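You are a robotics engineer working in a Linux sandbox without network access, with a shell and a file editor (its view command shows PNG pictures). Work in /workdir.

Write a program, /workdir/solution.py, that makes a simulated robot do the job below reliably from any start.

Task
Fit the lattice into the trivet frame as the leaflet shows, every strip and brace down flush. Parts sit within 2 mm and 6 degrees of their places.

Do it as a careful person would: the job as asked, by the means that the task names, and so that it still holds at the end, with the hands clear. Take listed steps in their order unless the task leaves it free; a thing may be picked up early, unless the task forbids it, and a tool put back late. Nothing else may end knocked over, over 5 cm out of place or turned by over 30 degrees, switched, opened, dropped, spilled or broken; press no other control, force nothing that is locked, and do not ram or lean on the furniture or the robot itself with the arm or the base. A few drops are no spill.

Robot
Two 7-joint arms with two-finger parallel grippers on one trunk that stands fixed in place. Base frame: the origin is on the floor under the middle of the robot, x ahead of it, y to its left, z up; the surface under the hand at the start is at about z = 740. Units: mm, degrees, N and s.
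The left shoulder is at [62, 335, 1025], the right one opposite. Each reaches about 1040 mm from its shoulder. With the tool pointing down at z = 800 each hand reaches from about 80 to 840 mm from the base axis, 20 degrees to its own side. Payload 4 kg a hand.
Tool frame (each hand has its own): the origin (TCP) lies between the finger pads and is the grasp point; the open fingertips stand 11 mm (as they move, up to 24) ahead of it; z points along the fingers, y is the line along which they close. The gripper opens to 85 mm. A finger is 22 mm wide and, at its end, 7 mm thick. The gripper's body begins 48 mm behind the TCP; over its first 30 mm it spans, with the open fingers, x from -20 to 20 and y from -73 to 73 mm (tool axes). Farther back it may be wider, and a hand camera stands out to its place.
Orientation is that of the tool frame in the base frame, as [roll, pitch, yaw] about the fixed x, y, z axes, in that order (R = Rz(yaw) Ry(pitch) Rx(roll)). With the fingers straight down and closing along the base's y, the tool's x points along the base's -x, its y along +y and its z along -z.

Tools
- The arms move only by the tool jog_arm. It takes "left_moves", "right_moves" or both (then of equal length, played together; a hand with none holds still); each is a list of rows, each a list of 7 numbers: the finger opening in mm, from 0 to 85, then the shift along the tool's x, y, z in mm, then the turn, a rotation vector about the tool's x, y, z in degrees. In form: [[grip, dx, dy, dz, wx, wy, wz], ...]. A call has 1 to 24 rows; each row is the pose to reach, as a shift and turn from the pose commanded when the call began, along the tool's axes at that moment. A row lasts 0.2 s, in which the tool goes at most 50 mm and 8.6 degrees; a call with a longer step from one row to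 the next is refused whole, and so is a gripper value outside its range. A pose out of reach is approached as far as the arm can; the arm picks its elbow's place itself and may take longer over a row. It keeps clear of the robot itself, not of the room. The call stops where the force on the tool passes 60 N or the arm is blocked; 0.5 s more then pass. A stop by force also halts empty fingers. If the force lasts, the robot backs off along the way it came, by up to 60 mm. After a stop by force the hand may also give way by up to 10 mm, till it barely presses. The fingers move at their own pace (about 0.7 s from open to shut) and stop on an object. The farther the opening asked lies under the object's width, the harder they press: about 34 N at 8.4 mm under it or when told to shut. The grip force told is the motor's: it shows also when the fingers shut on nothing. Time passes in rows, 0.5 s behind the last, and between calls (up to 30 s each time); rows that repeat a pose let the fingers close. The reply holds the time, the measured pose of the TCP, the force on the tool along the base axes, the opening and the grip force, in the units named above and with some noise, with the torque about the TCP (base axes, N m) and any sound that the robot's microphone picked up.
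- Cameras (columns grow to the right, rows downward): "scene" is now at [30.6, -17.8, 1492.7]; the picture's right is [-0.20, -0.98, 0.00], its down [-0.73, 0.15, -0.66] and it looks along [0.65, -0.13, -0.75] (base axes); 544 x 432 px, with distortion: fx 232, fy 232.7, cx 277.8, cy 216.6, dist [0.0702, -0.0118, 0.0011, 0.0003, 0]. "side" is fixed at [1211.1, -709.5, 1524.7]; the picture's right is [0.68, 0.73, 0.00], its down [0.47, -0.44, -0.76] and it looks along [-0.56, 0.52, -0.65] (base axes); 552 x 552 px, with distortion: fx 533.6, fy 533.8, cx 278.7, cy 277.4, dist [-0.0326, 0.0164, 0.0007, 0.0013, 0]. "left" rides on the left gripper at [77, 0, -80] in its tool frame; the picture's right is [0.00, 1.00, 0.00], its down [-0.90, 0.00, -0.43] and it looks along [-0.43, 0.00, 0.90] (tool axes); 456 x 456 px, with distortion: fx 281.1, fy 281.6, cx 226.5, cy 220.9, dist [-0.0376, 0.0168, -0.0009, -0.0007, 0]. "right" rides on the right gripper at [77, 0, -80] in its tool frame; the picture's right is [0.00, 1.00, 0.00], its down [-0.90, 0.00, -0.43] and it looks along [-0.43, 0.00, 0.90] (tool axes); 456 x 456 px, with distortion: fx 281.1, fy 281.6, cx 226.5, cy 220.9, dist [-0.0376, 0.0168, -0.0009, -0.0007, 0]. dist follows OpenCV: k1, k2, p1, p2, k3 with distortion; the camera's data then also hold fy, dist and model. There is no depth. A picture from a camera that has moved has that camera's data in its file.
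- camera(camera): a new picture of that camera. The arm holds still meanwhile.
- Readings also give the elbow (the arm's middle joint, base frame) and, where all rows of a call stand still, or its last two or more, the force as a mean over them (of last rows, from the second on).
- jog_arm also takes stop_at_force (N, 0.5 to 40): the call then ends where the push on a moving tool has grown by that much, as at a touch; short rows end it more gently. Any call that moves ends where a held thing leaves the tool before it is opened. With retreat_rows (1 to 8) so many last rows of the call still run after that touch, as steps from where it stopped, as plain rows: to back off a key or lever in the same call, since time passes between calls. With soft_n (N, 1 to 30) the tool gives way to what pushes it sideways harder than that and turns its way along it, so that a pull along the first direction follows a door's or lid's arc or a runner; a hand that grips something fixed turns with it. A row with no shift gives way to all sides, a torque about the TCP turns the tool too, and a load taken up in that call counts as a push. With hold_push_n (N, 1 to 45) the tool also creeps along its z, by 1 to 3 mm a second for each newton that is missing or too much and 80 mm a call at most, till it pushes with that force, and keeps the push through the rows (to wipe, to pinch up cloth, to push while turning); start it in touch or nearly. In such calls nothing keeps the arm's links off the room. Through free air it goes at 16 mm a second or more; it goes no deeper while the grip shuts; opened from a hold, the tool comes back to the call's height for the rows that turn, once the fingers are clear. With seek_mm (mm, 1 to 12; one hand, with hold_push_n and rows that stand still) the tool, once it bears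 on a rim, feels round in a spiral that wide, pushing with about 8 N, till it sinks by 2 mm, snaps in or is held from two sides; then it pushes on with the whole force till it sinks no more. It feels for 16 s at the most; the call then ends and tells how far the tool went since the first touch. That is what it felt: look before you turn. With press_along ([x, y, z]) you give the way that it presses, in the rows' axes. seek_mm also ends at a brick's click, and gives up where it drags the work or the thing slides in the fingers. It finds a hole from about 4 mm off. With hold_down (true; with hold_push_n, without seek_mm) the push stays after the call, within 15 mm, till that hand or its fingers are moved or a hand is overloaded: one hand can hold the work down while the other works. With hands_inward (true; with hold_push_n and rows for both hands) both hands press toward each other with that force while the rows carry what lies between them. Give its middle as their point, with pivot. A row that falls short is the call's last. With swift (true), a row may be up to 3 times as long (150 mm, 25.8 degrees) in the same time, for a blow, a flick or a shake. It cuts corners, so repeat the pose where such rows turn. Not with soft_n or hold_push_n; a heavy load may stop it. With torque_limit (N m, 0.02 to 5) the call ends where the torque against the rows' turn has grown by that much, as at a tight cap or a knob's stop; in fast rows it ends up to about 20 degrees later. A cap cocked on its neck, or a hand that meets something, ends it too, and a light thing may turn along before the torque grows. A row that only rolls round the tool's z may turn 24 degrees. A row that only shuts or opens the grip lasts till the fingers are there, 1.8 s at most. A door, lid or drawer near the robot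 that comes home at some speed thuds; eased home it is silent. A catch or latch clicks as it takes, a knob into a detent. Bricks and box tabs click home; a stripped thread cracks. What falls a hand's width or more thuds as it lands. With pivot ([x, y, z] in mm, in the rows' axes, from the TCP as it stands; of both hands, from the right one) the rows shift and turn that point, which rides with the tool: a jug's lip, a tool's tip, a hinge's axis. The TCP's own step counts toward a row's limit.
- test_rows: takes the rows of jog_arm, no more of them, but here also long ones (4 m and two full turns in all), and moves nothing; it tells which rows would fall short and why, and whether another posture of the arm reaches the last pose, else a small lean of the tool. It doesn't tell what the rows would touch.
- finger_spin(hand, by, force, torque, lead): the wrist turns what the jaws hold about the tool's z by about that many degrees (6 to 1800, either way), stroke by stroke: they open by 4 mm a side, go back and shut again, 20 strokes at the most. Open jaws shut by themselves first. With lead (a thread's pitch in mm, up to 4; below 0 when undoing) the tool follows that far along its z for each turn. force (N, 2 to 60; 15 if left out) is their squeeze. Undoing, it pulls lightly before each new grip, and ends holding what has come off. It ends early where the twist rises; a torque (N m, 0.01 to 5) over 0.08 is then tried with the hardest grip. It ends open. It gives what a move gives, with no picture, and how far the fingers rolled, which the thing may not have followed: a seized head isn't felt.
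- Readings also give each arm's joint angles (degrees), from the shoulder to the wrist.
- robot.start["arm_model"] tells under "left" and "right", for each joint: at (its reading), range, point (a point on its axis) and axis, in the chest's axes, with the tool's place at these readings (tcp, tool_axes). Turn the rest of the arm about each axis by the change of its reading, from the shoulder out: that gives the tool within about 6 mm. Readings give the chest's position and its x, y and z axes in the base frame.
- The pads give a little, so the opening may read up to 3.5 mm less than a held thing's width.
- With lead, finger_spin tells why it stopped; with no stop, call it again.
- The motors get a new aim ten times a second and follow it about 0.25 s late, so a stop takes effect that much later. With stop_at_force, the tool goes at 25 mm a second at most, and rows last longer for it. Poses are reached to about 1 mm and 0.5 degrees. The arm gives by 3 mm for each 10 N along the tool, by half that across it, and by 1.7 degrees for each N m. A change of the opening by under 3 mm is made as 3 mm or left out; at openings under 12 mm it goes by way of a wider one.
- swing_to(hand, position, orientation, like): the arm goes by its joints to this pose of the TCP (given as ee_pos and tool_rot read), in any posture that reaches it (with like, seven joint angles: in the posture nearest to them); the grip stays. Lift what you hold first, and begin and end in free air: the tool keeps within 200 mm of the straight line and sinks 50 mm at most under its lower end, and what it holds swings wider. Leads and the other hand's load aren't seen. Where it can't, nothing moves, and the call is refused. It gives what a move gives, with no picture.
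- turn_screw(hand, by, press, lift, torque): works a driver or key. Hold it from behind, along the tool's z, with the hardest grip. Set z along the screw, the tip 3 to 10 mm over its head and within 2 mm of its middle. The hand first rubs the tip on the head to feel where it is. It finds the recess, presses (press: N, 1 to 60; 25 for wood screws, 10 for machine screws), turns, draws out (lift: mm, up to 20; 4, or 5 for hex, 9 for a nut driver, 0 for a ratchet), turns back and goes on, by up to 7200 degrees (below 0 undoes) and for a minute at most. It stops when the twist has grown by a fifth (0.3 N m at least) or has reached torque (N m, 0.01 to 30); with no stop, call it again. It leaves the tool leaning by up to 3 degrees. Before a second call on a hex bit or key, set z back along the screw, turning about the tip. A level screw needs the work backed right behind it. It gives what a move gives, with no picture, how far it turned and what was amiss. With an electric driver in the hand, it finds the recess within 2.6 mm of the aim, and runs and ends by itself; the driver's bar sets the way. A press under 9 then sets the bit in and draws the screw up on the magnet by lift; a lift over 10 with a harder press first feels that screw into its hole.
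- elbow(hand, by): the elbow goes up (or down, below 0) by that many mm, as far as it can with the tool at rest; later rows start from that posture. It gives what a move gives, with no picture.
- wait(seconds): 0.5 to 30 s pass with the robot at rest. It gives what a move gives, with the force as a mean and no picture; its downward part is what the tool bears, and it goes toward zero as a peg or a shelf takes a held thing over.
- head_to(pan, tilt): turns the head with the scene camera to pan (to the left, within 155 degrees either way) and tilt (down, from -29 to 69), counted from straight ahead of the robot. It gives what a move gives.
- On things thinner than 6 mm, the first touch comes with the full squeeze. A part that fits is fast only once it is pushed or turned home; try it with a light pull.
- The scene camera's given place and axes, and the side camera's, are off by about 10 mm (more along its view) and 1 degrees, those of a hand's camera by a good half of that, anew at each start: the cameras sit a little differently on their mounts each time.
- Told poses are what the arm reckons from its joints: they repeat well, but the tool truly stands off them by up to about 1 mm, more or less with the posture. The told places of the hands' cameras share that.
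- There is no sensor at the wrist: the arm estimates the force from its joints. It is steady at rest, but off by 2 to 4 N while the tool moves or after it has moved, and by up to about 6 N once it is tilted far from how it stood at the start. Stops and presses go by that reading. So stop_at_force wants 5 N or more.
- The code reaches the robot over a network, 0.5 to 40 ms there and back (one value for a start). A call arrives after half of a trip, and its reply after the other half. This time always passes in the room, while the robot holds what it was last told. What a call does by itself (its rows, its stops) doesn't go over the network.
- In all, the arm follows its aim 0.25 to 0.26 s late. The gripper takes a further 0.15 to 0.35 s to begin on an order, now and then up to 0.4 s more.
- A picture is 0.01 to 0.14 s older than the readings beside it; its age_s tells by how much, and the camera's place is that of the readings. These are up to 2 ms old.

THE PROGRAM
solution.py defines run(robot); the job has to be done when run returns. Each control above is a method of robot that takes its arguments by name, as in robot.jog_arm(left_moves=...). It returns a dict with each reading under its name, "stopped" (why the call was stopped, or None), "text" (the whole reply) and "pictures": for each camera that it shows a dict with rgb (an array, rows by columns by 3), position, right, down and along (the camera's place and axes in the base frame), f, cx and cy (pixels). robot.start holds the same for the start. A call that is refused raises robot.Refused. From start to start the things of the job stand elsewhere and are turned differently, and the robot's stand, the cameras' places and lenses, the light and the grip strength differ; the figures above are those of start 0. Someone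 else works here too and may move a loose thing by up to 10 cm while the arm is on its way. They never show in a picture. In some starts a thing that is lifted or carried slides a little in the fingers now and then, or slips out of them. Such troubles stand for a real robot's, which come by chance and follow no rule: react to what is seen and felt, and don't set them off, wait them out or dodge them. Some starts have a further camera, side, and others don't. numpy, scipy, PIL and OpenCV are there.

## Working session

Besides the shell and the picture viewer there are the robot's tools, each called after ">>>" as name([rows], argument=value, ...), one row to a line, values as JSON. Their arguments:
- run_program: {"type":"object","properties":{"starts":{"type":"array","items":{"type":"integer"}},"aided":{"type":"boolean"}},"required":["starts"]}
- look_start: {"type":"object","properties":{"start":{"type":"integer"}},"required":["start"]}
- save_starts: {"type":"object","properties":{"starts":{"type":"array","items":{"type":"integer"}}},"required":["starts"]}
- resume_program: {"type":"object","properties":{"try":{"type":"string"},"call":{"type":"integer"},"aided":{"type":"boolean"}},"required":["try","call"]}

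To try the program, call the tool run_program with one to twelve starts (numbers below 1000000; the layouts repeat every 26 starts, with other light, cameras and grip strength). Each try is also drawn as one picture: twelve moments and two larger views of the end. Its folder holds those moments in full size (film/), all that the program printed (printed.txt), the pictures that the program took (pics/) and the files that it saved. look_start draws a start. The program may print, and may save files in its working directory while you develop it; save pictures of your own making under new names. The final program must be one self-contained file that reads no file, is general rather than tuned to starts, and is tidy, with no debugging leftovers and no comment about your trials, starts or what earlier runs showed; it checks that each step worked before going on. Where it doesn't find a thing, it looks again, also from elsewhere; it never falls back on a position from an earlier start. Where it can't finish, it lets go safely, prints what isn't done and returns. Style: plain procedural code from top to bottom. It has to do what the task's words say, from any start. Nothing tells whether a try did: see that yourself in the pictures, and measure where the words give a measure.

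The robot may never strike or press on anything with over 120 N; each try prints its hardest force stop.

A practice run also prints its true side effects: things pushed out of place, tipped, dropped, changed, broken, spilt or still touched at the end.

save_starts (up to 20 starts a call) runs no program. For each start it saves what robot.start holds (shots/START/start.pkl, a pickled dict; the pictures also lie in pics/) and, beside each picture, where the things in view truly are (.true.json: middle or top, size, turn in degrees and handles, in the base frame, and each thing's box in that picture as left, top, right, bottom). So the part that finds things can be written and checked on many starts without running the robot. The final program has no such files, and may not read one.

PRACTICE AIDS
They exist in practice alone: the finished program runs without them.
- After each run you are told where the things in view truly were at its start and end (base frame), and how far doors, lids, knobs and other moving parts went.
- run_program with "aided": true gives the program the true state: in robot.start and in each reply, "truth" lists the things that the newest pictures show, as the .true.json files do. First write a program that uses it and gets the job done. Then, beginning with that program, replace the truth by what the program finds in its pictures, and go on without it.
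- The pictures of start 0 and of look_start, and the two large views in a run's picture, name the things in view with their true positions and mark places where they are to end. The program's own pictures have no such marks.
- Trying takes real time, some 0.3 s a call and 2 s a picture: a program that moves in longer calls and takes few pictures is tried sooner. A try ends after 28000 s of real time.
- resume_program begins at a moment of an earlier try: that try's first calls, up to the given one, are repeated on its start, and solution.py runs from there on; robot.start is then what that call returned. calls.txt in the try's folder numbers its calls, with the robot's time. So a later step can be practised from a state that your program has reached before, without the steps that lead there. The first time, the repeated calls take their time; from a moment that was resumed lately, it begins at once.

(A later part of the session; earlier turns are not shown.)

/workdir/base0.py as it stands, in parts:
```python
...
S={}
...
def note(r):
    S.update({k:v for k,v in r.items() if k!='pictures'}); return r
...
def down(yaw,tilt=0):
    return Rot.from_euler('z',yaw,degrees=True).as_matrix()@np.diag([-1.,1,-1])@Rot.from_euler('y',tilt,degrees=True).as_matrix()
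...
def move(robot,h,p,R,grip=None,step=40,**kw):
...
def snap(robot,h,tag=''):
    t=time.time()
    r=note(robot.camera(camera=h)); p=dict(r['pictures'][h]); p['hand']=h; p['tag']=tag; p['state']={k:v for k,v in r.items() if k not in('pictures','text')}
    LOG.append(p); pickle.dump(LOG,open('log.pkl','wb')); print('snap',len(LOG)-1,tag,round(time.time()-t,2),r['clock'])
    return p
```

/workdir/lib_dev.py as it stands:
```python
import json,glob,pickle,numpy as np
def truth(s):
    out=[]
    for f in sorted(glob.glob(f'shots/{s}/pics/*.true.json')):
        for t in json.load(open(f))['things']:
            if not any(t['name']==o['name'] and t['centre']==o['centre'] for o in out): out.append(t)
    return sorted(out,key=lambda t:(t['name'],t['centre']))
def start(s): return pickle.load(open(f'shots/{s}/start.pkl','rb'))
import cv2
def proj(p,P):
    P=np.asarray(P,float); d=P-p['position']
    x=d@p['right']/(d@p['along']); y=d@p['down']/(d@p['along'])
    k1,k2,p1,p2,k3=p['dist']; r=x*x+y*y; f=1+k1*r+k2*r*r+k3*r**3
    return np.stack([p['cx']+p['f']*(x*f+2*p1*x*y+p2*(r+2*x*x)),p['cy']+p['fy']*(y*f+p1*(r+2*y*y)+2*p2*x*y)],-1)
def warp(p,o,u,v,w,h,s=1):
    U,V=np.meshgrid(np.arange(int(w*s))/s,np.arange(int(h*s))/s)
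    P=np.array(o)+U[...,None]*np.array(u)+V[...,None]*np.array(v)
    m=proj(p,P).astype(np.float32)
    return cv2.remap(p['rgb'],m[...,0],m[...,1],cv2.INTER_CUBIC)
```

```bash
cd /workdir; sed -i "s/,r\['clock'\])$/,list(r))/; s/p\['state'\]={k:v for k,v in r.items() if k not in('pictures','text')}/p['state']=dict(S)/" base0.py; cat base0.py > solution.py; cat >> solution.py <<'E'
def lean(yaw,az,ang):
    a=np.radians(az); ax=np.array([np.sin(a),-np.cos(a),0])
    return Rot.from_rotvec(ax*ang,degrees=True).as_matrix()@down(yaw)
def run(robot):
    note(robot.start)
    r=move(robot,'right',[640,-276,1050],down(0))
    move(robot,'right',[740,-129,900],lean(0,0,10)); r=snap(robot,'right')
    print(S['text'])
    move(robot,'right',[740,-129,820],down(-13)); snap(robot,'right')
    move(robot,'right',[830,-146,790],lean(-13,-13,25)); snap(robot,'right')
    move(robot,'right',[740,-200,790],down(-103)); snap(robot,'right')
    move(robot,'right',[740,-200,790],down(-103),grip=10); snap(robot,'right')
    move(robot,'right',[750,-190,900],down(-50),grip=85); snap(robot,'right')
    move(robot,'right',[650,-395,900],down(0)); snap(robot,'right')
    move(robot,'right',[730,-440,800],lean(0,0,25)); snap(robot,'right')
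    move(robot,'right',[600,-440,800],lean(0,0,25)); snap(robot,'right')
    move(robot,'right',[550,-500,850],down(0)); snap(robot,'right')
    move(robot,'right',[510,-530,780],down(-90)); snap(robot,'right')
    move(robot,'left',[620,170,1040],down(0)); snap(robot,'left')
    move(robot,'left',[660,170,900],down(0)); snap(robot,'left')
    move(robot,'left',[700,130,800],down(0)); snap(robot,'left')
    move(robot,'left',[800,190,780],lean(0,0,15)); snap(robot,'left')
    print(robot.test_rows(left_moves=[[85,-200,0,0,0,0,0]]))
E
```

```text
(no output)
```

>>> run_program(starts=[0])

```text
start 0: the program ran to its end; ended at 30 s after 32 calls; force stops 0; side effects: none; picture: runs/004_start0/film.png
truly, at the start (base frame, mm): trivet frame middle [755.0, -129.0, 754.0], turned 167.0 degrees; bearer strip middle [755.0, -395.0, 760.0], turned 90.0 degrees; cross strip middle [494.0, -472.0, 743.0], turned -86.0 degrees; bearer strip middle [711.0, -395.0, 760.0], turned 90.0 degrees; cross strip middle [579.0, -395.0, 760.0], turned 90.0 degrees; bearer strip middle [667.0, -395.0, 760.0], turned 90.0 degrees; cross strip middle [535.0, -395.0, 760.0], turned 90.0 degrees; cherry brace middle [711.0, 94.0, 760.0], turned 75.0 degrees; cherry brace middle [791.0, 203.0, 742.0], turned 137.0 degrees; cherry brace middle [635.0, 92.0, 760.0], turned 90.0 degrees; cherry brace middle [574.0, 133.0, 760.0], turned -163.0 degrees; cherry brace middle [754.0, 149.0, 760.0], turned -8.0 degrees; cherry brace middle [647.0, 157.0, 760.0], turned -167.0 degrees; cherry brace middle [682.0, 258.0, 742.0], turned -158.0 degrees; cherry brace middle [585.0, 237.0, 760.0], turned -173.0 degrees; trivet leaflet middle [395.0, -147.0, 873.0], turned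 91.0 degrees
truly, at the end (base frame, mm): trivet frame middle [755.0, -129.0, 754.0], turned 167.0 degrees; bearer strip middle [755.0, -395.0, 760.0], turned 90.0 degrees; cross strip middle [494.0, -472.0, 743.0], turned -86.0 degrees; bearer strip middle [711.0, -395.0, 760.0], turned 90.0 degrees; cross strip middle [579.0, -395.0, 760.0], turned 90.0 degrees; bearer strip middle [667.0, -395.0, 760.0], turned 90.0 degrees; cross strip middle [535.0, -395.0, 760.0], turned 90.0 degrees; cherry brace middle [711.0, 94.0, 760.0], turned 75.0 degrees; cherry brace middle [791.0, 203.0, 742.0], turned 137.0 degrees; cherry brace middle [635.0, 92.0, 760.0], turned 90.0 degrees; cherry brace middle [574.0, 133.0, 760.0], turned -163.0 degrees; cherry brace middle [754.0, 149.0, 760.0], turned -8.0 degrees; cherry brace middle [647.0, 157.0, 760.0], turned -167.0 degrees; cherry brace middle [682.0, 258.0, 742.0], turned -158.0 degrees; cherry brace middle [585.0, 237.0, 760.0], turned -173.0 degrees; brace board middle [660.0, 140.0, 748.0], turned 90.0 degrees
 72.4, -42.2, 37.6, 40.9, 78.8, 51.8]
snap 3  0.4 ['stopped', 'text', 'taken', 'pictures']
move right [ 740 -200  790] err [ 0.3 -0.1 -1.1] [0.3 0.  0.2] None [] t 0.69 10.4 [0.6, 73.1, -42.2, 36.0, 40.6, 79.7, 52.5]
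snap 4  0.36 ['stopped', 'text', 'taken', 'pictures']
move right [ 750 -190  900] err [-0.8 -0.4  0.1] [-0.3  0.2 -0.3] None [] t 1.35 12.5 [6.1, 70.9, -46.4, 17.1, 43.3, 96.8, 111.8]
snap 5  0.56 ['stopped', 'text', 'taken', 'pictures']
move right [ 650 -395  900] err [-0.4  0.3  1.2] [ 0.3 -0.1 -0.2] None [] t 1.32 14.5 [-30.3, 58.4, -61.2, 64.1, 49.2, 81.9, 157.7]
snap 6  0.44 ['stopped', 'text', 'taken', 'pictures']
move right [ 730 -440  800] err [ 0.6 -0.4  0.5] [0.23 0.3  0.27] None [] t 0.91 15.9 [-38.2, 63.4, -54.6, 81.6, 70.7, 42.3, 143.6]
snap 7  0.4 ['stopped', 'text', 'taken', 'pictures']
move right [ 600 -440  800] err [ 0.2  0.2 -1. ] [-0.06 -0.1   0.09] None [] t 1.37 18.0 [-46.7, 51.4, -49.6, 109.4, 84.2, 28.6, 122.5]
snap 8  0.55 ['stopped', 'text', 'taken', 'pictures']
move right [ 550 -500  850] err [-0.3  0.3 -1.3] [-0.2  0.  -0.1] None [] t 1.03 19.5 [-50.8, 56.1, -62.0, 86.2, 51.3, 69.3, 160.7]
snap 9  0.4 ['stopped', 'text', 'taken', 'pictures']
move right [ 510 -530  780] err [-0.5 -1.   0.5] [ 0.1 -0.1 -0.3] None [] t 2.34 23.2 [-46.9, 50.5, -38.2, 95.3, 39.8, 48.6, 81.8]
snap 10  0.59 ['stopped', 'text', 'taken', 'pictures']
move left [ 620  170 1040] err [-0.2  0.6 -0.3] [0.2 0.2 0.2] None [] t 1.03 24.7 [8.0, 41.0, -19.0, 49.8, 12.1, 90.9, 157.8]
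snap 11  0.44 ['stopped', 'text', 'taken', 'pictures']
move left [660 170 900] err [ 0.4 -0.2  0.5] [-0.5 -0.3 -0.4] None [] t 0.9 26.1 [7.7, 50.8, -17.9, 56.5, 14.8, 74.5, 156.4]
snap 12  0.41 ['stopped', 'text', 'taken', 'pictures']
move left [700 130 800] err [ 0.1 -0.6  1. ] [0.1 0.1 0.2] None [] t 1.2 28.0 [12.1, 64.1, -15.6, 46.1, 14.7, 71.3, 156.3]
snap 13  0.41 ['stopped', 'text', 'taken', 'pictures']
move left [800 190 780] err [-0.3 -0.3 -0.3] [ 0.15  0.1  -0.19] None [] t 1.24 29.9 [7.3, 66.6, -13.8, 46.1, 19.0, 54.2, 159.3]
snap 14  0.55 ['stopped', 'text', 'taken', 'pictures']
{'stopped': None, 'text': 'left hand would fall short: row 1 (row 1: joint 4 at its end (1 is at the shoulder); short by 138.0 mm and 0.0 degrees; no clear posture reaches the last pose from here)', 'left hand would fall short': 'row 1 (row 1: joint 4 at its end (1 is at the shoulder); short by 138.0 mm and 0.0 degrees; no clear posture reaches the last pose from here)', 'pictures': {}}
```

```bash
cd /workdir; ls runs/004_start0 runs/004_start0/*/ | head -70; head -30 runs/004_start0/printed.txt; cat >> lib_dev.py <<'E'
def sheet(ims,n=3,sc=1.0,name='v.png',labels=None):
    out=[]
    for i,im in enumerate(ims):
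        im=cv2.resize(np.ascontiguousarray(im),None,fx=sc,fy=sc,interpolation=cv2.INTER_CUBIC)
        if im.ndim==2: im=np.dstack([im]*3)
        cv2.putText(im,str(labels[i] if labels else i),(5,22),0,.7,(255,0,0),2); out.append(im)
    H=max(o.shape[0] for o in out); W=max(o.shape[1] for o in out)
    out=[np.pad(o,((0,H-o.shape[0]),(0,W-o.shape[1]),(0,0))) for o in out]
    while len(out)%n: out.append(out[0]*0)
    cv2.imwrite(name,np.vstack([np.hstack(out[i:i+n]) for i in range(0,len(out),n)])[...,::-1])
E
python3 -c "
from lib_dev import *
L=pickle.load(open('runs/004_start0/log.pkl','rb'))
sheet([L[i]['rgb'] for i in (1,2,3,4)],2,1.8,'v.png',[1,2,3,4])
sheet([L[i]['rgb'] for i in (7,8,10,14)],2,1.8,'v2.png',[7,8,10,14])
"
```

```text
runs/004_start0:
calls.txt
film
film.png
log.pkl
pics
printed.txt
solution.py

runs/004_start0/film/:
00_0s.png
01_6s.png
02_6s.png
03_13s.png
04_13s.png
05_18s.png
06_18s.png
07_23s.png
08_23s.png
09_30s.png
10_30s.png
11_30s.png

runs/004_start0/pics/:
000_left.json
000_left.png
000_right.json
000_right.png
000_scene.json
000_scene.png
000_side.json
000_side.png
003_right.json
003_right.png
005_right.json
005_right.png
008_right.json
008_right.png
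010_right.json
010_right.png
012_right.json
012_right.png
015_right.json
015_right.png
017_right.json
017_right.png
019_right.json
019_right.png
022_right.json
022_right.png
024_right.json
024_right.png
027_right.json
027_right.png
029_left.json
029_left.png
031_left.json
031_left.png
033_left.json
033_left.png
036_left.json
036_left.png
move right [ 640 -276 1050] err [ 0.  -0.2 -1.4] [0.  0.1 0. ] None [] t 1.04 1.7 [-14.4, 49.7, -60.9, 47.3, 42.5, 99.7, 153.8]
move right [ 740 -129  900] err [ 0.4 -0.3  1.3] [ 0.27 -0.   -0.2 ] None [] t 1.01 3.4 [3.1, 64.1, -53.8, 42.6, 52.8, 80.0, 143.2]
snap 0  0.5 ['stopped', 'text', 'taken', 'pictures']
taken
move right [ 740 -129  820] err [0.4 0.7 0.8] [-0.5  0.2  0.4] None [] t 0.68 4.6 [8.4, 75.7, -50.9, 24.3, 48.3, 88.4, 139.5]
snap 1  0.37 ['stopped', 'text', 'taken', 'pictures']
move right [ 830 -146  790] err [ 0.   0.4 -0.1] [ 0.15 -0.2  -0.54] None [] t 0.9 6.1 [5.8, 72.7, -43.0, 44.7, 64.9, 58.6, 122.6]
snap 2  0.58 ['stopped', 'text', 'taken', 'pictures']
move right [ 740 -200  790] err [-0.6  0.1  0.3] [-0.3 -0.   0.2] None [] t 1.8 9.2 [0.3, 72.4, -42.2, 37.6, 40.9, 78.8, 51.8]
snap 3  0.4 ['stopped', 'text', 'taken', 'pictures']
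move right [ 740 -200  790] err [ 0.3 -0.1 -1.1] [0.3 0.  0.2] None [] t 0.69 10.4 [0.6, 73.1, -42.2, 36.0, 40.6, 79.7, 52.5]
snap 4  0.36 ['stopped', 'text', 'taken', 'pictures']
move right [ 750 -190  900] err [-0.8 -0.4  0.1] [-0.3  0.2 -0.3] None [] t 1.35 12.5 [6.1, 70.9, -46.4, 17.1, 43.3, 96.8, 111.8]
snap 5  0.56 ['stopped', 'text', 'taken', 'pictures']
move right [ 650 -395  900] err [-0.4  0.3  1.2] [ 0.3 -0.1 -0.2] None [] t 1.32 14.5 [-30.3, 58.4, -61.2, 64.1, 49.2, 81.9, 157.7]
snap 6  0.44 ['stopped', 'text', 'taken', 'pictures']
move right [ 730 -440  800] err [ 0.6 -0.4  0.5] [0.23 0.3  0.27] None [] t 0.91 15.9 [-38.2, 63.4, -54.6, 81.6, 70.7, 42.3, 143.6]
snap 7  0.4 ['stopped', 'text', 'taken', 'pictures']
move right [ 600 -440  800] err [ 0.2  0.2 -1. ] [-0.06 -0.1   0.09] None [] t 1.37 18.0 [-46.7, 51.4, -49.6, 109.4, 84.2, 28.6, 122.5]
snap 8  0.55 ['stopped', 'text', 'taken', 'pictures']
move right [ 550 -500  850] err [-0.3  0.3 -1.3] [-0.2  0.  -0.1] None [] t 1.03 19.5 [-50.8, 56.1, -62.0, 86.2, 51.3, 69.3, 160.7]
snap 9  0.4 ['stopped', 'text', 'taken', 'pictures']
move right [ 510 -530  780] err [-0.5 -1.   0.5] [ 0.1 -0.1 -0.3] None [] t 2.34 23.2 [-46.9, 50.5, -38.2, 95.3, 39.8, 48.6, 81.8]
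snap 10  0.59 ['stopped', 'text', 'taken', 'pictures']
move left [ 620  170 1040] err [-0.2  0.6 -0.3] [0.2 0.2 0.2] None [] t 1.03 24.7 [8.0, 41.0, -19.0, 49.8, 12.1, 90.9, 157.8]
snap 11  0.44 ['stopped', 'text', 'taken', 'pictures']
move left [660 170 900] err [ 0.4 -0.2  0.5] [-0.5 -0.3 -0.4] None [] t 0.9 26.1 [7.7, 50.8, -17.9, 56.5, 14.8, 74.5, 156.4]
snap 12  0.41 ['stopped', 'text', 'taken', 'pictures']
move left [700 130 800] err [ 0.1 -0.6  1. ] [0.1 0.1 0.2] None [] t 1.2 28.0 [12.1, 64.1, -15.6, 46.1, 14.7, 71.3, 156.3]
snap 13  0.41 ['stopped', 'text', 'taken', 'pictures']
```

View /workdir/v.png

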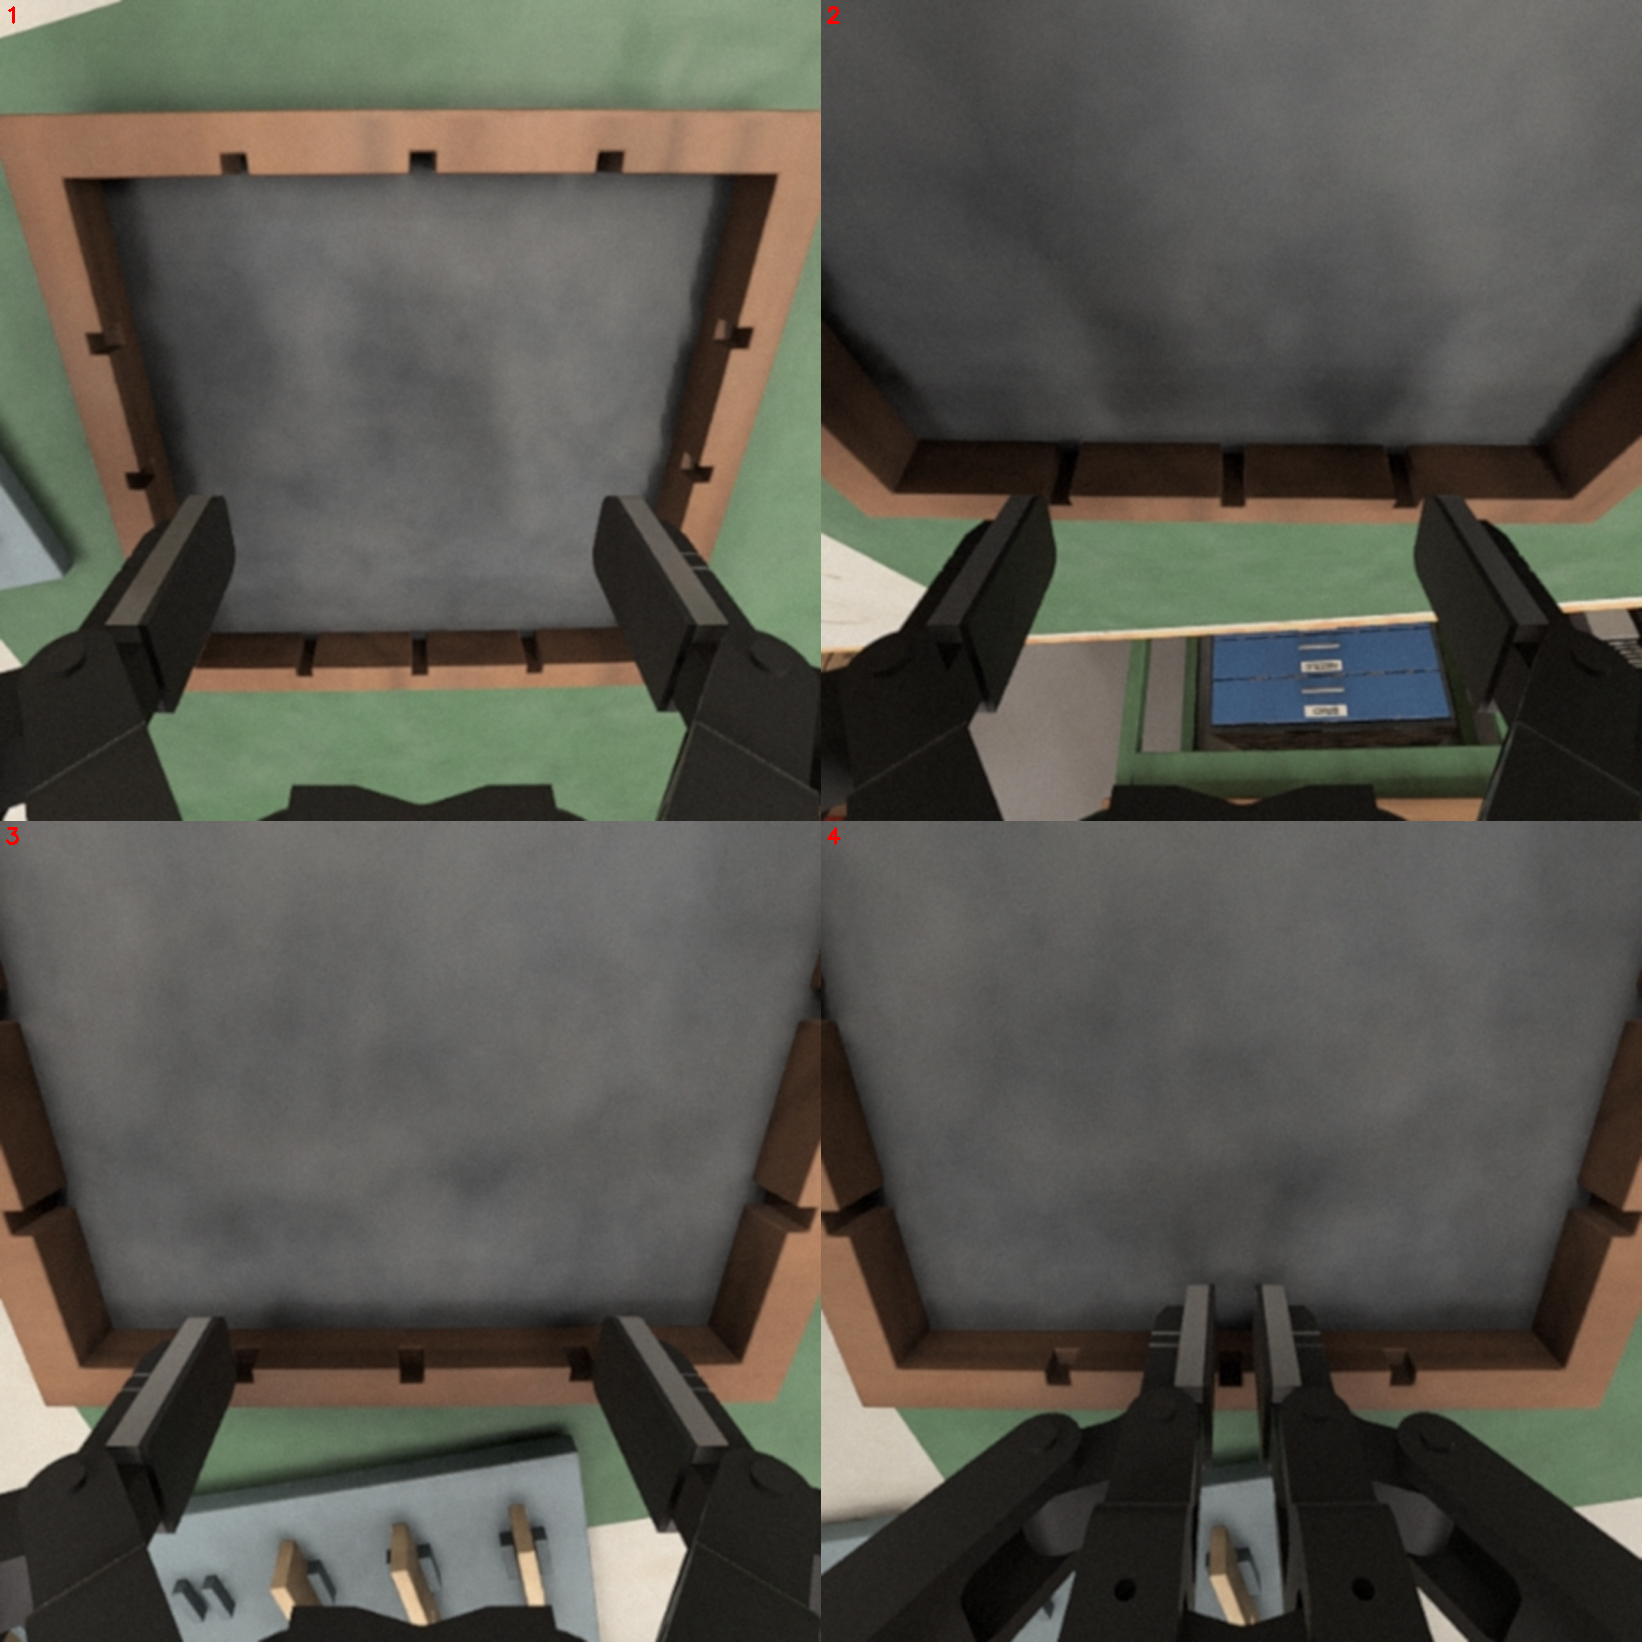

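View /workdir/v2.png

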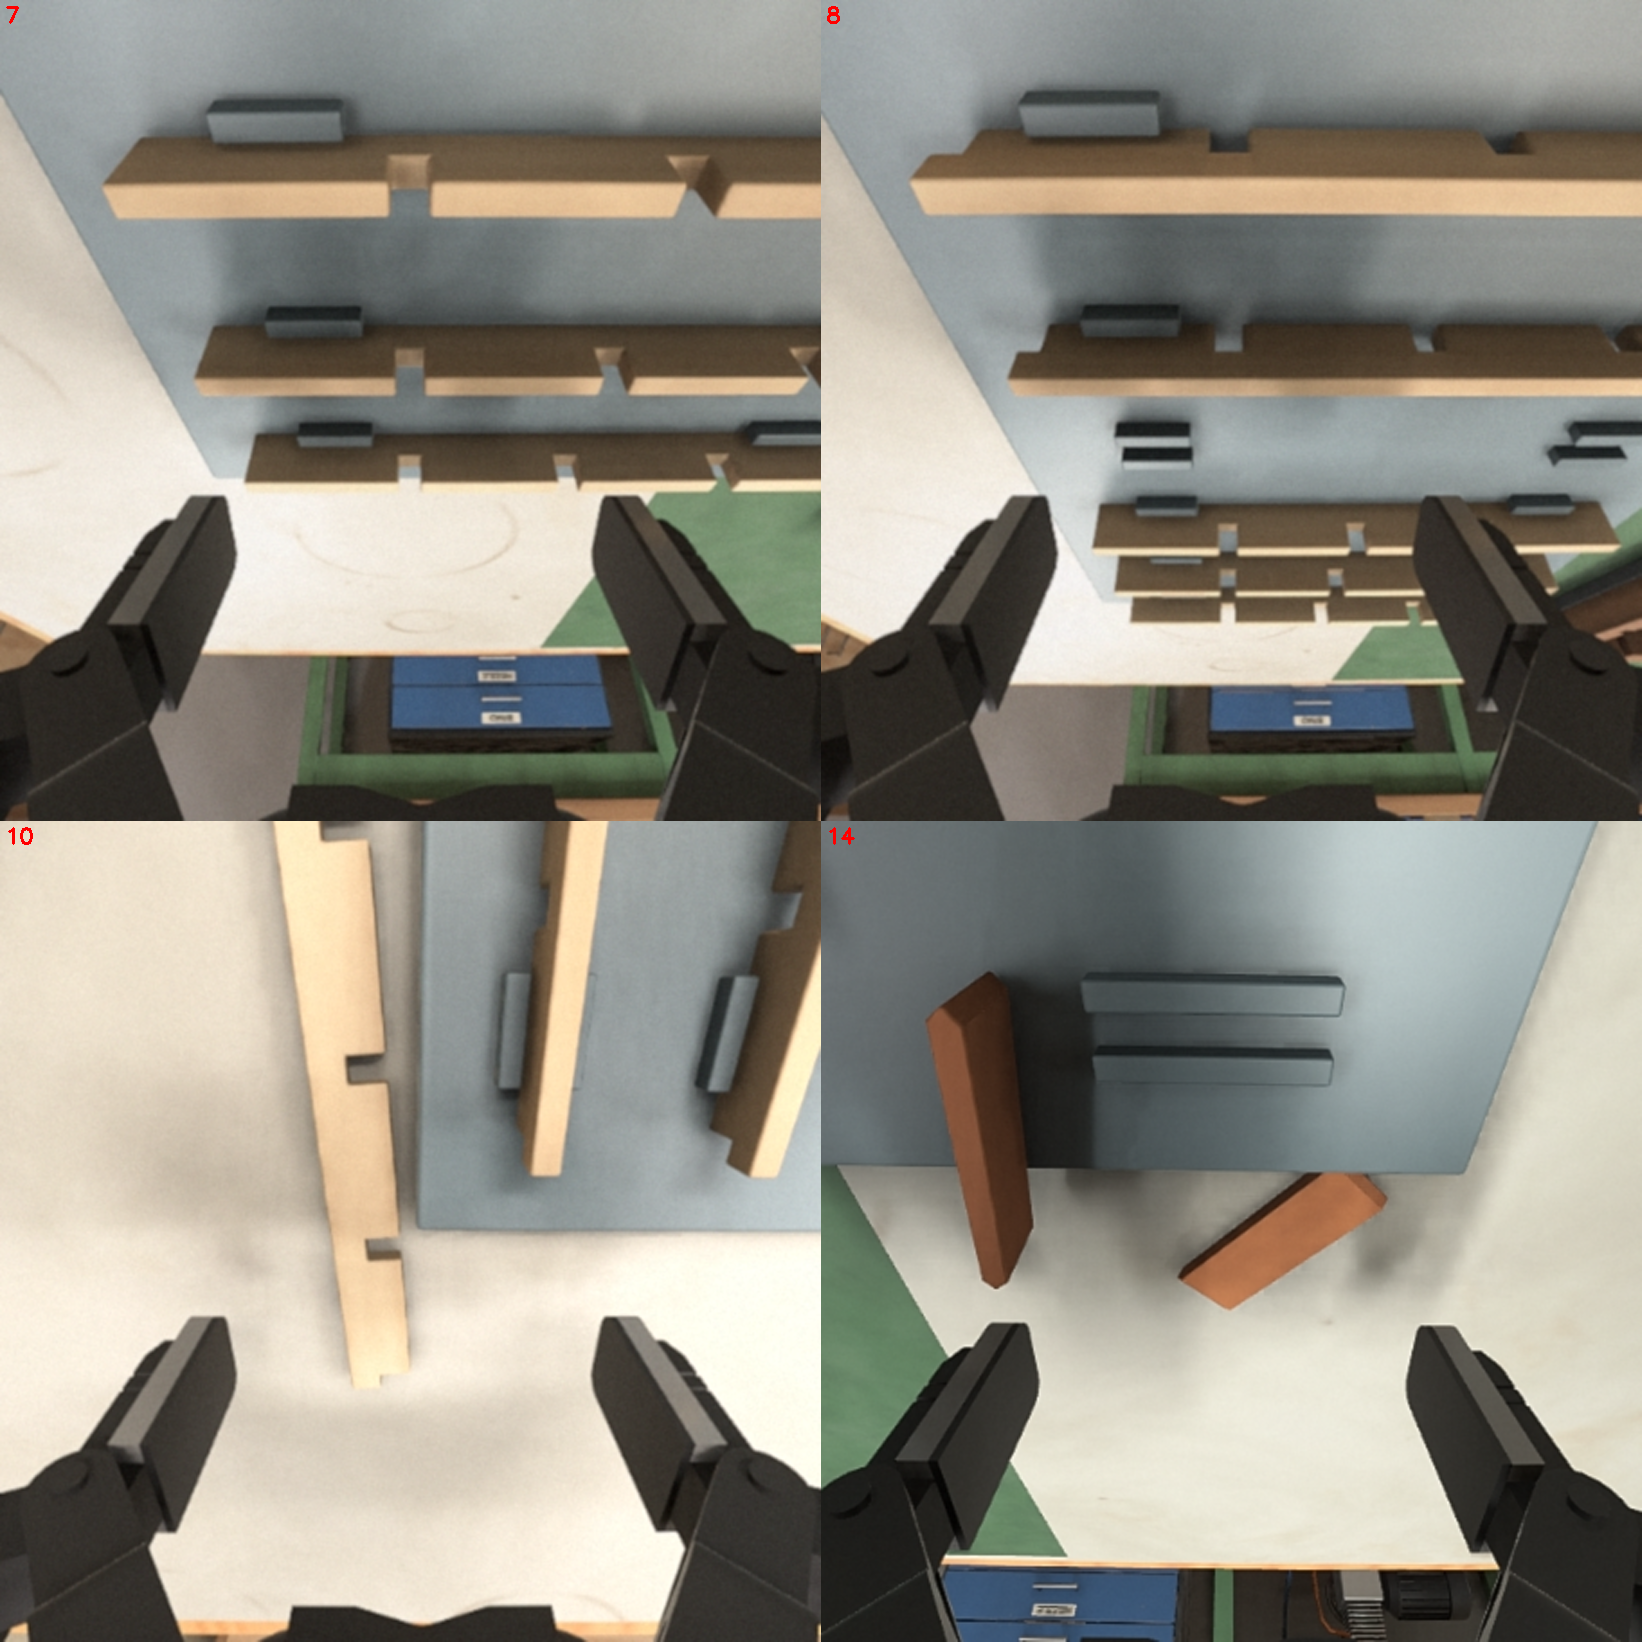

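```bash
cd /workdir; cat > base0.py <<'E'
import numpy as np, pickle, time
from scipy.spatial.transform import Rotation as Rot
np.set_printoptions(suppress=True,linewidth=200,precision=2)
S={}
LOG=[]
CMD={}
def note(r):
    S.update({k:v for k,v in r.items() if k!='pictures'}); return r
def pose(h):
    return np.array(S[h+'_ee_pos'],float), Rot.from_euler('xyz',S[h+'_tool_rot'],degrees=True).as_matrix()
def down(yaw,tilt=0):
    return Rot.from_euler('z',yaw,degrees=True).as_matrix()@np.diag([-1.,1,-1])@Rot.from_euler('y',tilt,degrees=True).as_matrix()
def lean(yaw,az,ang):
    a=np.radians(az); ax=np.array([np.sin(a),-np.cos(a),0])
    return Rot.from_rotvec(ax*ang,degrees=True).as_matrix()@down(yaw)
G={'left':85,'right':85}
def move(robot,h,p,R,grip=None,step=40,hold=0,**kw):
    if grip is not None: G[h]=grip
    p=np.array(p,float)
    p0,R0=CMD.get(h) or pose(h)
    d=R0.T@(p-p0); w=Rot.from_matrix(R0.T@R).as_rotvec(degrees=True)
    n=int(max(np.linalg.norm(d)/step,np.linalg.norm(w)/8))+1
    rows=[[G[h],*(d*min(i,n)/n),*(w*min(i,n)/n)] for i in range(1,n+1+hold)]
    r=note(getattr(robot,'jog_arm')(**{h+'_moves':[[float(x) for x in q] for q in rows]},**kw))
    CMD[h]=(p,R) if not r['stopped'] else None
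    p1,R1=pose(h)
    print(h[0],p,'err',p1-p,Rot.from_matrix(R1@R.T).as_rotvec(degrees=True),r['stopped'],'F',S[h+'_contact_force'],'g',S[h+'_grip_width'],S[h+'_finger_force'],S[h+'_joint angles'])
    return r
def snap(robot,h,tag=''):
    r=robot.camera(camera=h); p=dict(r['pictures'][h]); p['hand']=h; p['tag']=tag; p['state']=dict(S)
    LOG.append(p); pickle.dump(LOG,open('log.pkl','wb'))
    return p
E
cat base0.py > solution.py; cat >> solution.py <<'E'
def run(robot):
    note(robot.start)
    h='right'
    move(robot,h,[640,-276,1050],down(0))
    move(robot,h,[640,-276,1050],down(-90))
    move(robot,h,[680,-150,900],down(-170))
    R=lean(-170,10,25)
    p=np.array([700,-140,830.])
    move(robot,h,p,R); snap(robot,h)
    move(robot,h,p,R); snap(robot,h)
    note(robot.wait(seconds=2)); print(pose(h)[0]); snap(robot,h)
    for i in range(8):
        p=p+[0,.2,0]; move(robot,h,p,R); snap(robot,h)
    for i in range(8):
        p=p+[0,-.2,0]; move(robot,h,p,R); snap(robot,h)
    for i in range(6):
        p=p+[0,0,-2]; move(robot,h,p,R); snap(robot,h)
    for i in range(6):
        R=Rot.from_euler('z',.1,degrees=True).as_matrix()@R; move(robot,h,p,R); snap(robot,h)
    for i in range(4):
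        move(robot,h,p+[20,20,20],R); move(robot,h,p,R); snap(robot,h)
    for i in range(4):
        move(robot,h,p+[20,20,20],R); move(robot,h,p,R,step=3,hold=3); snap(robot,h)
E
```

```text
(no output)
```

>>> run_program(starts=[0])

```text
start 0: the program ran to its end; ended at 59 s after 89 calls; force stops 0; side effects: none; picture: runs/005_start0/film.png
truly, at the start (base frame, mm): trivet frame middle [755.0, -129.0, 754.0], turned 167.0 degrees; bearer strip middle [755.0, -395.0, 760.0], turned 90.0 degrees; cross strip middle [494.0, -472.0, 743.0], turned -86.0 degrees; bearer strip middle [711.0, -395.0, 760.0], turned 90.0 degrees; cross strip middle [579.0, -395.0, 760.0], turned 90.0 degrees; bearer strip middle [667.0, -395.0, 760.0], turned 90.0 degrees; cross strip middle [535.0, -395.0, 760.0], turned 90.0 degrees; cherry brace middle [711.0, 94.0, 760.0], turned 75.0 degrees; cherry brace middle [791.0, 203.0, 742.0], turned 137.0 degrees; cherry brace middle [635.0, 92.0, 760.0], turned 90.0 degrees; cherry brace middle [574.0, 133.0, 760.0], turned -163.0 degrees; cherry brace middle [754.0, 149.0, 760.0], turned -8.0 degrees; cherry brace middle [647.0, 157.0, 760.0], turned -167.0 degrees; cherry brace middle [682.0, 258.0, 742.0], turned -158.0 degrees; cherry brace middle [585.0, 237.0, 760.0], turned -173.0 degrees; trivet leaflet middle [395.0, -147.0, 873.0], turned 91.0 degrees
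truly, at the end (base frame, mm): trivet frame middle [755.0, -129.0, 754.0], turned 167.0 degrees; bearer strip middle [755.0, -395.0, 760.0], turned 90.0 degrees; cross strip middle [494.0, -472.0, 743.0], turned -86.0 degrees; bearer strip middle [711.0, -395.0, 760.0], turned 90.0 degrees; cross strip middle [579.0, -395.0, 760.0], turned 90.0 degrees; bearer strip middle [667.0, -395.0, 760.0], turned 90.0 degrees; cross strip middle [535.0, -395.0, 760.0], turned 90.0 degrees; cherry brace middle [711.0, 94.0, 760.0], turned 75.0 degrees; cherry brace middle [791.0, 203.0, 742.0], turned 137.0 degrees; cherry brace middle [635.0, 92.0, 760.0], turned 90.0 degrees; cherry brace middle [574.0, 133.0, 760.0], turned -163.0 degrees; cherry brace middle [754.0, 149.0, 760.0], turned -8.0 degrees; cherry brace middle [647.0, 157.0, 760.0], turned -167.0 degrees; cherry brace middle [682.0, 258.0, 742.0], turned -158.0 degrees; cherry brace middle [585.0, 237.0, 760.0], turned -173.0 degrees; strip board middle [645.0, -395.0, 748.0], turned 90.0 degrees
2  0. ] [-0.07 -0.11 -0.34] None F [1.1, 0.1, 1.7] g 85.2 0.2 [2.4, 50.7, -27.9, 85.2, 51.5, 31.0, -47.3]
r [ 700. -140.  818.] err [-0.1  0.2  0.1] [-0.16 -0.13  0.12] None F [1.0, 0.1, 1.4] g 85.2 0.1 [2.1, 50.7, -28.2, 85.3, 51.5, 31.0, -46.7]
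r [ 720. -120.  838.] err [0.  0.1 0. ] [-0.09 -0.02  0.06] None F [1.1, 0.4, 0.6] g 85.2 0.0 [3.2, 52.1, -30.7, 78.3, 48.7, 36.9, -42.9]
r [ 700. -140.  818.] err [ 0.1 -0.6  0.1] [-0.07 -0.12  0.16] None F [2.1, 0.6, 0.9] g 85.2 0.1 [2.2, 50.6, -27.8, 85.4, 51.1, 30.7, -46.4]
r [ 720. -120.  838.] err [-0.2  0.1  0. ] [-0.09 -0.02  0.06] None F [1.4, -0.3, 0.3] g 85.2 0.1 [3.4, 52.0, -30.2, 78.4, 48.3, 36.6, -42.7]
r [ 700. -140.  818.] err [-0.1 -1.  -0.3] [-0.16 -0.13  0.02] None F [2.2, 0.4, 1.1] g 85.2 0.0 [1.7, 50.9, -28.7, 85.3, 52.3, 31.1, -47.2]
r [ 720. -120.  838.] err [-0.3  0.1  0.2] [-0.07 -0.12  0.06] None F [1.4, 0.7, 1.0] g 85.2 0.2 [2.9, 52.2, -31.2, 78.4, 49.4, 37.1, -43.4]
r [ 700. -140.  818.] err [-0.2 -0.3 -0.2] [-0.07 -0.12  0.06] None F [1.9, -0.4, 0.8] g 85.2 0.0 [2.0, 50.7, -28.3, 85.4, 51.7, 30.9, -46.9]
r [ 720. -120.  838.] err [0.  0.1 0.3] [-0.07 -0.12  0.06] None F [0.6, 0.2, 1.4] g 85.2 0.1 [3.1, 52.1, -30.8, 78.3, 48.9, 36.9, -43.0]
r [ 700. -140.  818.] err [ 0.2 -0.3  0. ] [-0.14 -0.23  0.12] None F [1.4, -0.3, 1.0] g 85.2 0.1 [2.2, 50.6, -27.9, 85.3, 51.3, 30.7, -46.5]
r [ 720. -120.  838.] err [ 0.1  0.  -0.3] [-0.09 -0.02  0.06] None F [0.9, 0.7, 1.1] g 85.2 0.0 [3.3, 52.1, -30.4, 78.3, 48.4, 36.7, -42.7]
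r [ 700. -140.  818.] err [-0.3 -0.4 -0.2] [-0.07 -0.12  0.06] None F [1.6, 1.5, 0.7] g 85.2 0.1 [1.7, 50.9, -28.9, 85.3, 52.5, 31.3, -47.3]
r [ 720. -120.  838.] err [ 0.  -0.1 -0.8] [-0.09 -0.02  0.06] None F [1.6, -0.3, 1.6] g 85.2 0.2 [2.8, 52.4, -31.4, 78.3, 49.6, 37.1, -43.5]
r [ 700. -140.  818.] err [ 0.3 -0.3 -0.2] [-0.07 -0.12  0.06] None F [1.4, 1.2, 1.4] g 85.2 0.2 [1.9, 50.8, -28.5, 85.3, 51.8, 31.1, -46.9]
r [ 720. -120.  838.] err [-0.1 -0.1 -0.4] [-0.09 -0.02  0.06] None F [0.9, -0.5, 0.6] g 85.2 0.1 [3.1, 52.2, -31.0, 78.3, 49.0, 37.0, -43.1]
r [ 700. -140.  818.] err [0.5 0.  0. ] [-0.07 -0.12  0.06] None F [1.9, 1.0, 1.4] g 85.2 0.2 [2.2, 50.7, -28.0, 85.2, 51.3, 30.9, -46.5]
r [ 720. -120.  838.] err [-0.9 -0.8 -1.7] [-0.2   0.06  0.02] None F [2.1, -0.1, 0.7] g 85.2 0.1 [3.3, 52.1, -30.4, 78.5, 48.5, 36.7, -42.9]
r [ 700. -140.  818.] err [ 0.7  0.  -0.4] [-0.07 -0.12  0.06] None F [0.8, 0.6, 0.0] g 85.2 0.1 [1.7, 51.0, -28.8, 85.1, 52.2, 31.3, -47.1]
```

```bash
cd /workdir; cut -c1-150 runs/005_start0/printed.txt
```

```text
r [ 640. -276. 1050.] err [ 0.5  0.3 -0.8] [-0.   0.2 -0. ] None F [0.0, -0.7, 0.5] g 85.2 0.0 [-14.2, 49.8, -60.8, 46.8, 42.5, 100.0, 153.9]
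r [ 640. -276. 1050.] err [0.4 0.  0.2] [-0.1  0.1 -0.2] None F [1.0, -0.8, 0.6] g 85.2 0.0 [-10.3, 45.4, -44.1, 47.0, 29.9, 96.1, 69.3]
r [ 680. -150.  900.] err [-0.1 -0.6 -0.2] [ 0.06  0.21 -0.  ] None F [0.4, 0.0, -0.1] g 85.2 0.1 [7.2, 56.0, -25.3, 47.7, 21.0, 79.9, -16.0]
r [ 700. -140.  830.] err [-0.3 -1.3 -1.2] [-0.07 -0.11  0.16] None F [0.8, 1.5, 2.2] g 85.2 0.0 [1.6, 49.9, -29.1, 84.9, 50.8, 32.4, -46.3]
r [ 700. -140.  830.] err [-0.2  0.   0.1] [-0.07 -0.11  0.16] None F [0.5, 1.5, 1.9] g 85.2 0.0 [1.7, 49.9, -29.2, 84.8, 50.7, 32.6, -46.2]
[ 700.  -140.1  830.1]
r [ 700.  -139.8  830. ] err [ 0.  -0.3  0.1] [-0.07 -0.11  0.16] None F [0.6, 1.5, 1.9] g 85.2 0.0 [1.7, 49.9, -29.2, 84.8, 50.7, 32.6, -46.2]
r [ 700.  -139.6  830. ] err [ 0.  -0.5  0.1] [-0.07 -0.11  0.16] None F [0.4, 1.6, 1.8] g 85.2 0.1 [1.7, 49.9, -29.2, 84.8, 50.7, 32.6, -46.2]
r [ 700.  -139.4  830. ] err [ 0.  -0.8  0.1] [-0.07 -0.11  0.16] None F [0.5, 1.5, 1.9] g 85.2 0.1 [1.7, 49.9, -29.2, 84.8, 50.7, 32.6, -46.2]
r [ 700.  -139.2  830. ] err [ 0.  -1.   0.1] [-0.07 -0.11  0.16] None F [0.4, 1.5, 1.9] g 85.2 0.0 [1.7, 49.9, -29.2, 84.8, 50.7, 32.6, -46.2]
r [ 700. -139.  830.] err [0.2 0.3 0. ] [-0.07 -0.11  0.16] None F [0.6, 1.3, 1.7] g 85.2 0.1 [1.8, 49.9, -29.2, 84.6, 50.7, 32.7, -46.2]
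r [ 700.  -138.8  830. ] err [ 0.2  0.  -0.1] [-0.07 -0.11  0.16] None F [0.5, 1.3, 1.8] g 85.2 0.1 [1.8, 49.9, -29.2, 84.7, 50.7, 32.7, -46.2]
r [ 700.  -138.6  830. ] err [ 0.3 -0.2  0. ] [-0.07 -0.11  0.16] None F [0.5, 1.4, 1.8] g 85.2 0.0 [1.8, 49.9, -29.2, 84.6, 50.7, 32.7, -46.2]
r [ 700.  -138.4  830. ] err [ 0.3 -0.5  0. ] [-0.07 -0.11  0.16] None F [0.5, 1.4, 1.9] g 85.2 0.1 [1.8, 49.9, -29.2, 84.6, 50.7, 32.7, -46.2]
r [ 700.  -138.6  830. ] err [ 0.3 -0.3  0. ] [-0.07 -0.11  0.16] None F [0.6, 1.3, 1.8] g 85.2 0.2 [1.8, 49.9, -29.2, 84.6, 50.7, 32.7, -46.2]
r [ 700.  -138.8  830. ] err [ 0.3 -0.1  0. ] [-0.07 -0.11  0.16] None F [0.6, 1.4, 1.7] g 85.2 0.1 [1.8, 49.9, -29.2, 84.6, 50.7, 32.7, -46.2]
r [ 700. -139.  830.] err [0.3 0.1 0. ] [-0.07 -0.11  0.16] None F [0.6, 1.4, 1.7] g 85.2 0.1 [1.8, 49.9, -29.2, 84.6, 50.7, 32.7, -46.2]
r [ 700.  -139.2  830. ] err [0.3 0.3 0. ] [-0.07 -0.11  0.16] None F [0.6, 1.3, 1.7] g 85.2 0.0 [1.8, 49.9, -29.2, 84.6, 50.7, 32.7, -46.2]
r [ 700.  -139.4  830. ] err [ 0.1 -0.6  0. ] [-0.07 -0.11  0.16] None F [1.1, 1.3, 1.8] g 85.2 0.0 [1.7, 49.9, -29.2, 84.8, 50.7, 32.6, -46.2]
r [ 700.  -139.6  830. ] err [ 0.  -0.3 -0.1] [-0.07 -0.11  0.16] None F [1.0, 1.3, 1.6] g 85.2 0.0 [1.7, 49.8, -29.2, 84.8, 50.7, 32.6, -46.2]
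r [ 700.  -139.8  830. ] err [ 0.   0.  -0.2] [-0.07 -0.11  0.16] None F [1.0, 1.3, 1.7] g 85.2 0.0 [1.7, 49.9, -29.2, 84.8, 50.7, 32.6, -46.2]
r [ 700. -140.  830.] err [ 0.   0.1 -0.1] [-0.07 -0.11  0.16] None F [1.1, 1.3, 1.5] g 85.2 0.2 [1.7, 49.9, -29.2, 84.8, 50.7, 32.6, -46.2]
r [ 700. -140.  828.] err [-0.3  0.1 -0.5] [-0.07 -0.11  0.26] None F [0.6, 1.3, 2.0] g 85.2 0.1 [1.8, 50.0, -28.9, 84.9, 50.8, 32.3, -46.4]
r [ 700. -140.  826.] err [ 0.   0.1 -0.5] [-0.07 -0.11  0.26] None F [0.5, 1.1, 2.0] g 85.2 0.0 [2.0, 50.2, -28.7, 85.0, 51.0, 32.0, -46.6]
r [ 700. -140.  824.] err [-0.4  0.  -0.5] [-0.07 -0.11  0.16] None F [0.3, 0.5, 1.8] g 85.2 0.0 [2.1, 50.3, -28.5, 85.1, 51.1, 31.7, -46.8]
r [ 700. -140.  822.] err [-0.3  0.2 -0.7] [-0.07 -0.11  0.16] None F [0.4, 0.6, 1.0] g 85.2 0.1 [2.2, 50.5, -28.3, 85.1, 51.2, 31.5, -47.0]
r [ 700. -140.  820.] err [ 0.1  0.1 -0.1] [-0.07 -0.11  0.16] None F [0.9, 0.8, 1.5] g 85.2 0.0 [2.3, 50.5, -28.1, 85.1, 51.3, 31.3, -47.1]
r [ 700. -140.  818.] err [-0.2  0.2 -0.3] [-0.07 -0.11  0.16] None F [1.1, 0.1, 1.6] g 85.2 0.1 [2.4, 50.7, -27.9, 85.2, 51.5, 31.0, -47.3]
r [ 700. -140.  818.] err [-0.1  0.2  0.1] [-0.07 -0.11  0.06] None F [1.1, 0.1, 1.7] g 85.2 0.1 [2.4, 50.7, -27.9, 85.2, 51.5, 31.0, -47.3]
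r [ 700. -140.  818.] err [-0.1  0.2  0. ] [-0.07 -0.11 -0.04] None F [1.0, 0.1, 1.7] g 85.2 0.0 [2.4, 50.7, -27.9, 85.2, 51.5, 31.0, -47.3]
r [ 700. -140.  818.] err [-0.1  0.2  0. ] [-0.07 -0.11 -0.14] None F [1.1, 0.1, 1.6] g 85.2 0.2 [2.4, 50.7, -27.9, 85.2, 51.5, 31.0, -47.3]
r [ 700. -140.  818.] err [-0.1  0.2  0. ] [-0.07 -0.11 -0.24] None F [1.0, 0.0, 1.7] g 85.2 0.1 [2.4, 50.7, -27.9, 85.2, 51.5, 31.0, -47.3]
r [ 700. -140.  818.] err [-0.1  0.2  0. ] [-0.07 -0.11 -0.34] None F [1.1, 0.1, 1.7] g 85.2 0.2 [2.4, 50.7, -27.9, 85.2, 51.5, 31.0, -47.3]
r [ 700. -140.  818.] err [-0.1  0.2  0.1] [-0.16 -0.13  0.12] None F [1.0, 0.1, 1.4] g 85.2 0.1 [2.1, 50.7, -28.2, 85.3, 51.5, 31.0, -46.7]
r [ 720. -120.  838.] err [0.  0.1 0. ] [-0.09 -0.02  0.06] None F [1.1, 0.4, 0.6] g 85.2 0.0 [3.2, 52.1, -30.7, 78.3, 48.7, 36.9, -42.9]
r [ 700. -140.  818.] err [ 0.1 -0.6  0.1] [-0.07 -0.12  0.16] None F [2.1, 0.6, 0.9] g 85.2 0.1 [2.2, 50.6, -27.8, 85.4, 51.1, 30.7, -46.4]
r [ 720. -120.  838.] err [-0.2  0.1  0. ] [-0.09 -0.02  0.06] None F [1.4, -0.3, 0.3] g 85.2 0.1 [3.4, 52.0, -30.2, 78.4, 48.3, 36.6, -42.7]
r [ 700. -140.  818.] err [-0.1 -1.  -0.3] [-0.16 -0.13  0.02] None F [2.2, 0.4, 1.1] g 85.2 0.0 [1.7, 50.9, -28.7, 85.3, 52.3, 31.1, -47.2]
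r [ 720. -120.  838.] err [-0.3  0.1  0.2] [-0.07 -0.12  0.06] None F [1.4, 0.7, 1.0] g 85.2 0.2 [2.9, 52.2, -31.2, 78.4, 49.4, 37.1, -43.4]
r [ 700. -140.  818.] err [-0.2 -0.3 -0.2] [-0.07 -0.12  0.06] None F [1.9, -0.4, 0.8] g 85.2 0.0 [2.0, 50.7, -28.3, 85.4, 51.7, 30.9, -46.9]
r [ 720. -120.  838.] err [0.  0.1 0.3] [-0.07 -0.12  0.06] None F [0.6, 0.2, 1.4] g 85.2 0.1 [3.1, 52.1, -30.8, 78.3, 48.9, 36.9, -43.0]
r [ 700. -140.  818.] err [ 0.2 -0.3  0. ] [-0.14 -0.23  0.12] None F [1.4, -0.3, 1.0] g 85.2 0.1 [2.2, 50.6, -27.9, 85.3, 51.3, 30.7, -46.5]
r [ 720. -120.  838.] err [ 0.1  0.  -0.3] [-0.09 -0.02  0.06] None F [0.9, 0.7, 1.1] g 85.2 0.0 [3.3, 52.1, -30.4, 78.3, 48.4, 36.7, -42.7]
r [ 700. -140.  818.] err [-0.3 -0.4 -0.2] [-0.07 -0.12  0.06] None F [1.6, 1.5, 0.7] g 85.2 0.1 [1.7, 50.9, -28.9, 85.3, 52.5, 31.3, -47.3]
r [ 720. -120.  838.] err [ 0.  -0.1 -0.8] [-0.09 -0.02  0.06] None F [1.6, -0.3, 1.6] g 85.2 0.2 [2.8, 52.4, -31.4, 78.3, 49.6, 37.1, -43.5]
r [ 700. -140.  818.] err [ 0.3 -0.3 -0.2] [-0.07 -0.12  0.06] None F [1.4, 1.2, 1.4] g 85.2 0.2 [1.9, 50.8, -28.5, 85.3, 51.8, 31.1, -46.9]
r [ 720. -120.  838.] err [-0.1 -0.1 -0.4] [-0.09 -0.02  0.06] None F [0.9, -0.5, 0.6] g 85.2 0.1 [3.1, 52.2, -31.0, 78.3, 49.0, 37.0, -43.1]
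r [ 700. -140.  818.] err [0.5 0.  0. ] [-0.07 -0.12  0.06] None F [1.9, 1.0, 1.4] g 85.2 0.2 [2.2, 50.7, -28.0, 85.2, 51.3, 30.9, -46.5]
r [ 720. -120.  838.] err [-0.9 -0.8 -1.7] [-0.2   0.06  0.02] None F [2.1, -0.1, 0.7] g 85.2 0.1 [3.3, 52.1, -30.4, 78.5, 48.5, 36.7, -42.9]
r [ 700. -140.  818.] err [ 0.7  0.  -0.4] [-0.07 -0.12  0.06] None F [0.8, 0.6, 0.0] g 85.2 0.1 [1.7, 51.0, -28.8, 85.1, 52.2, 31.3, -47.1]
```

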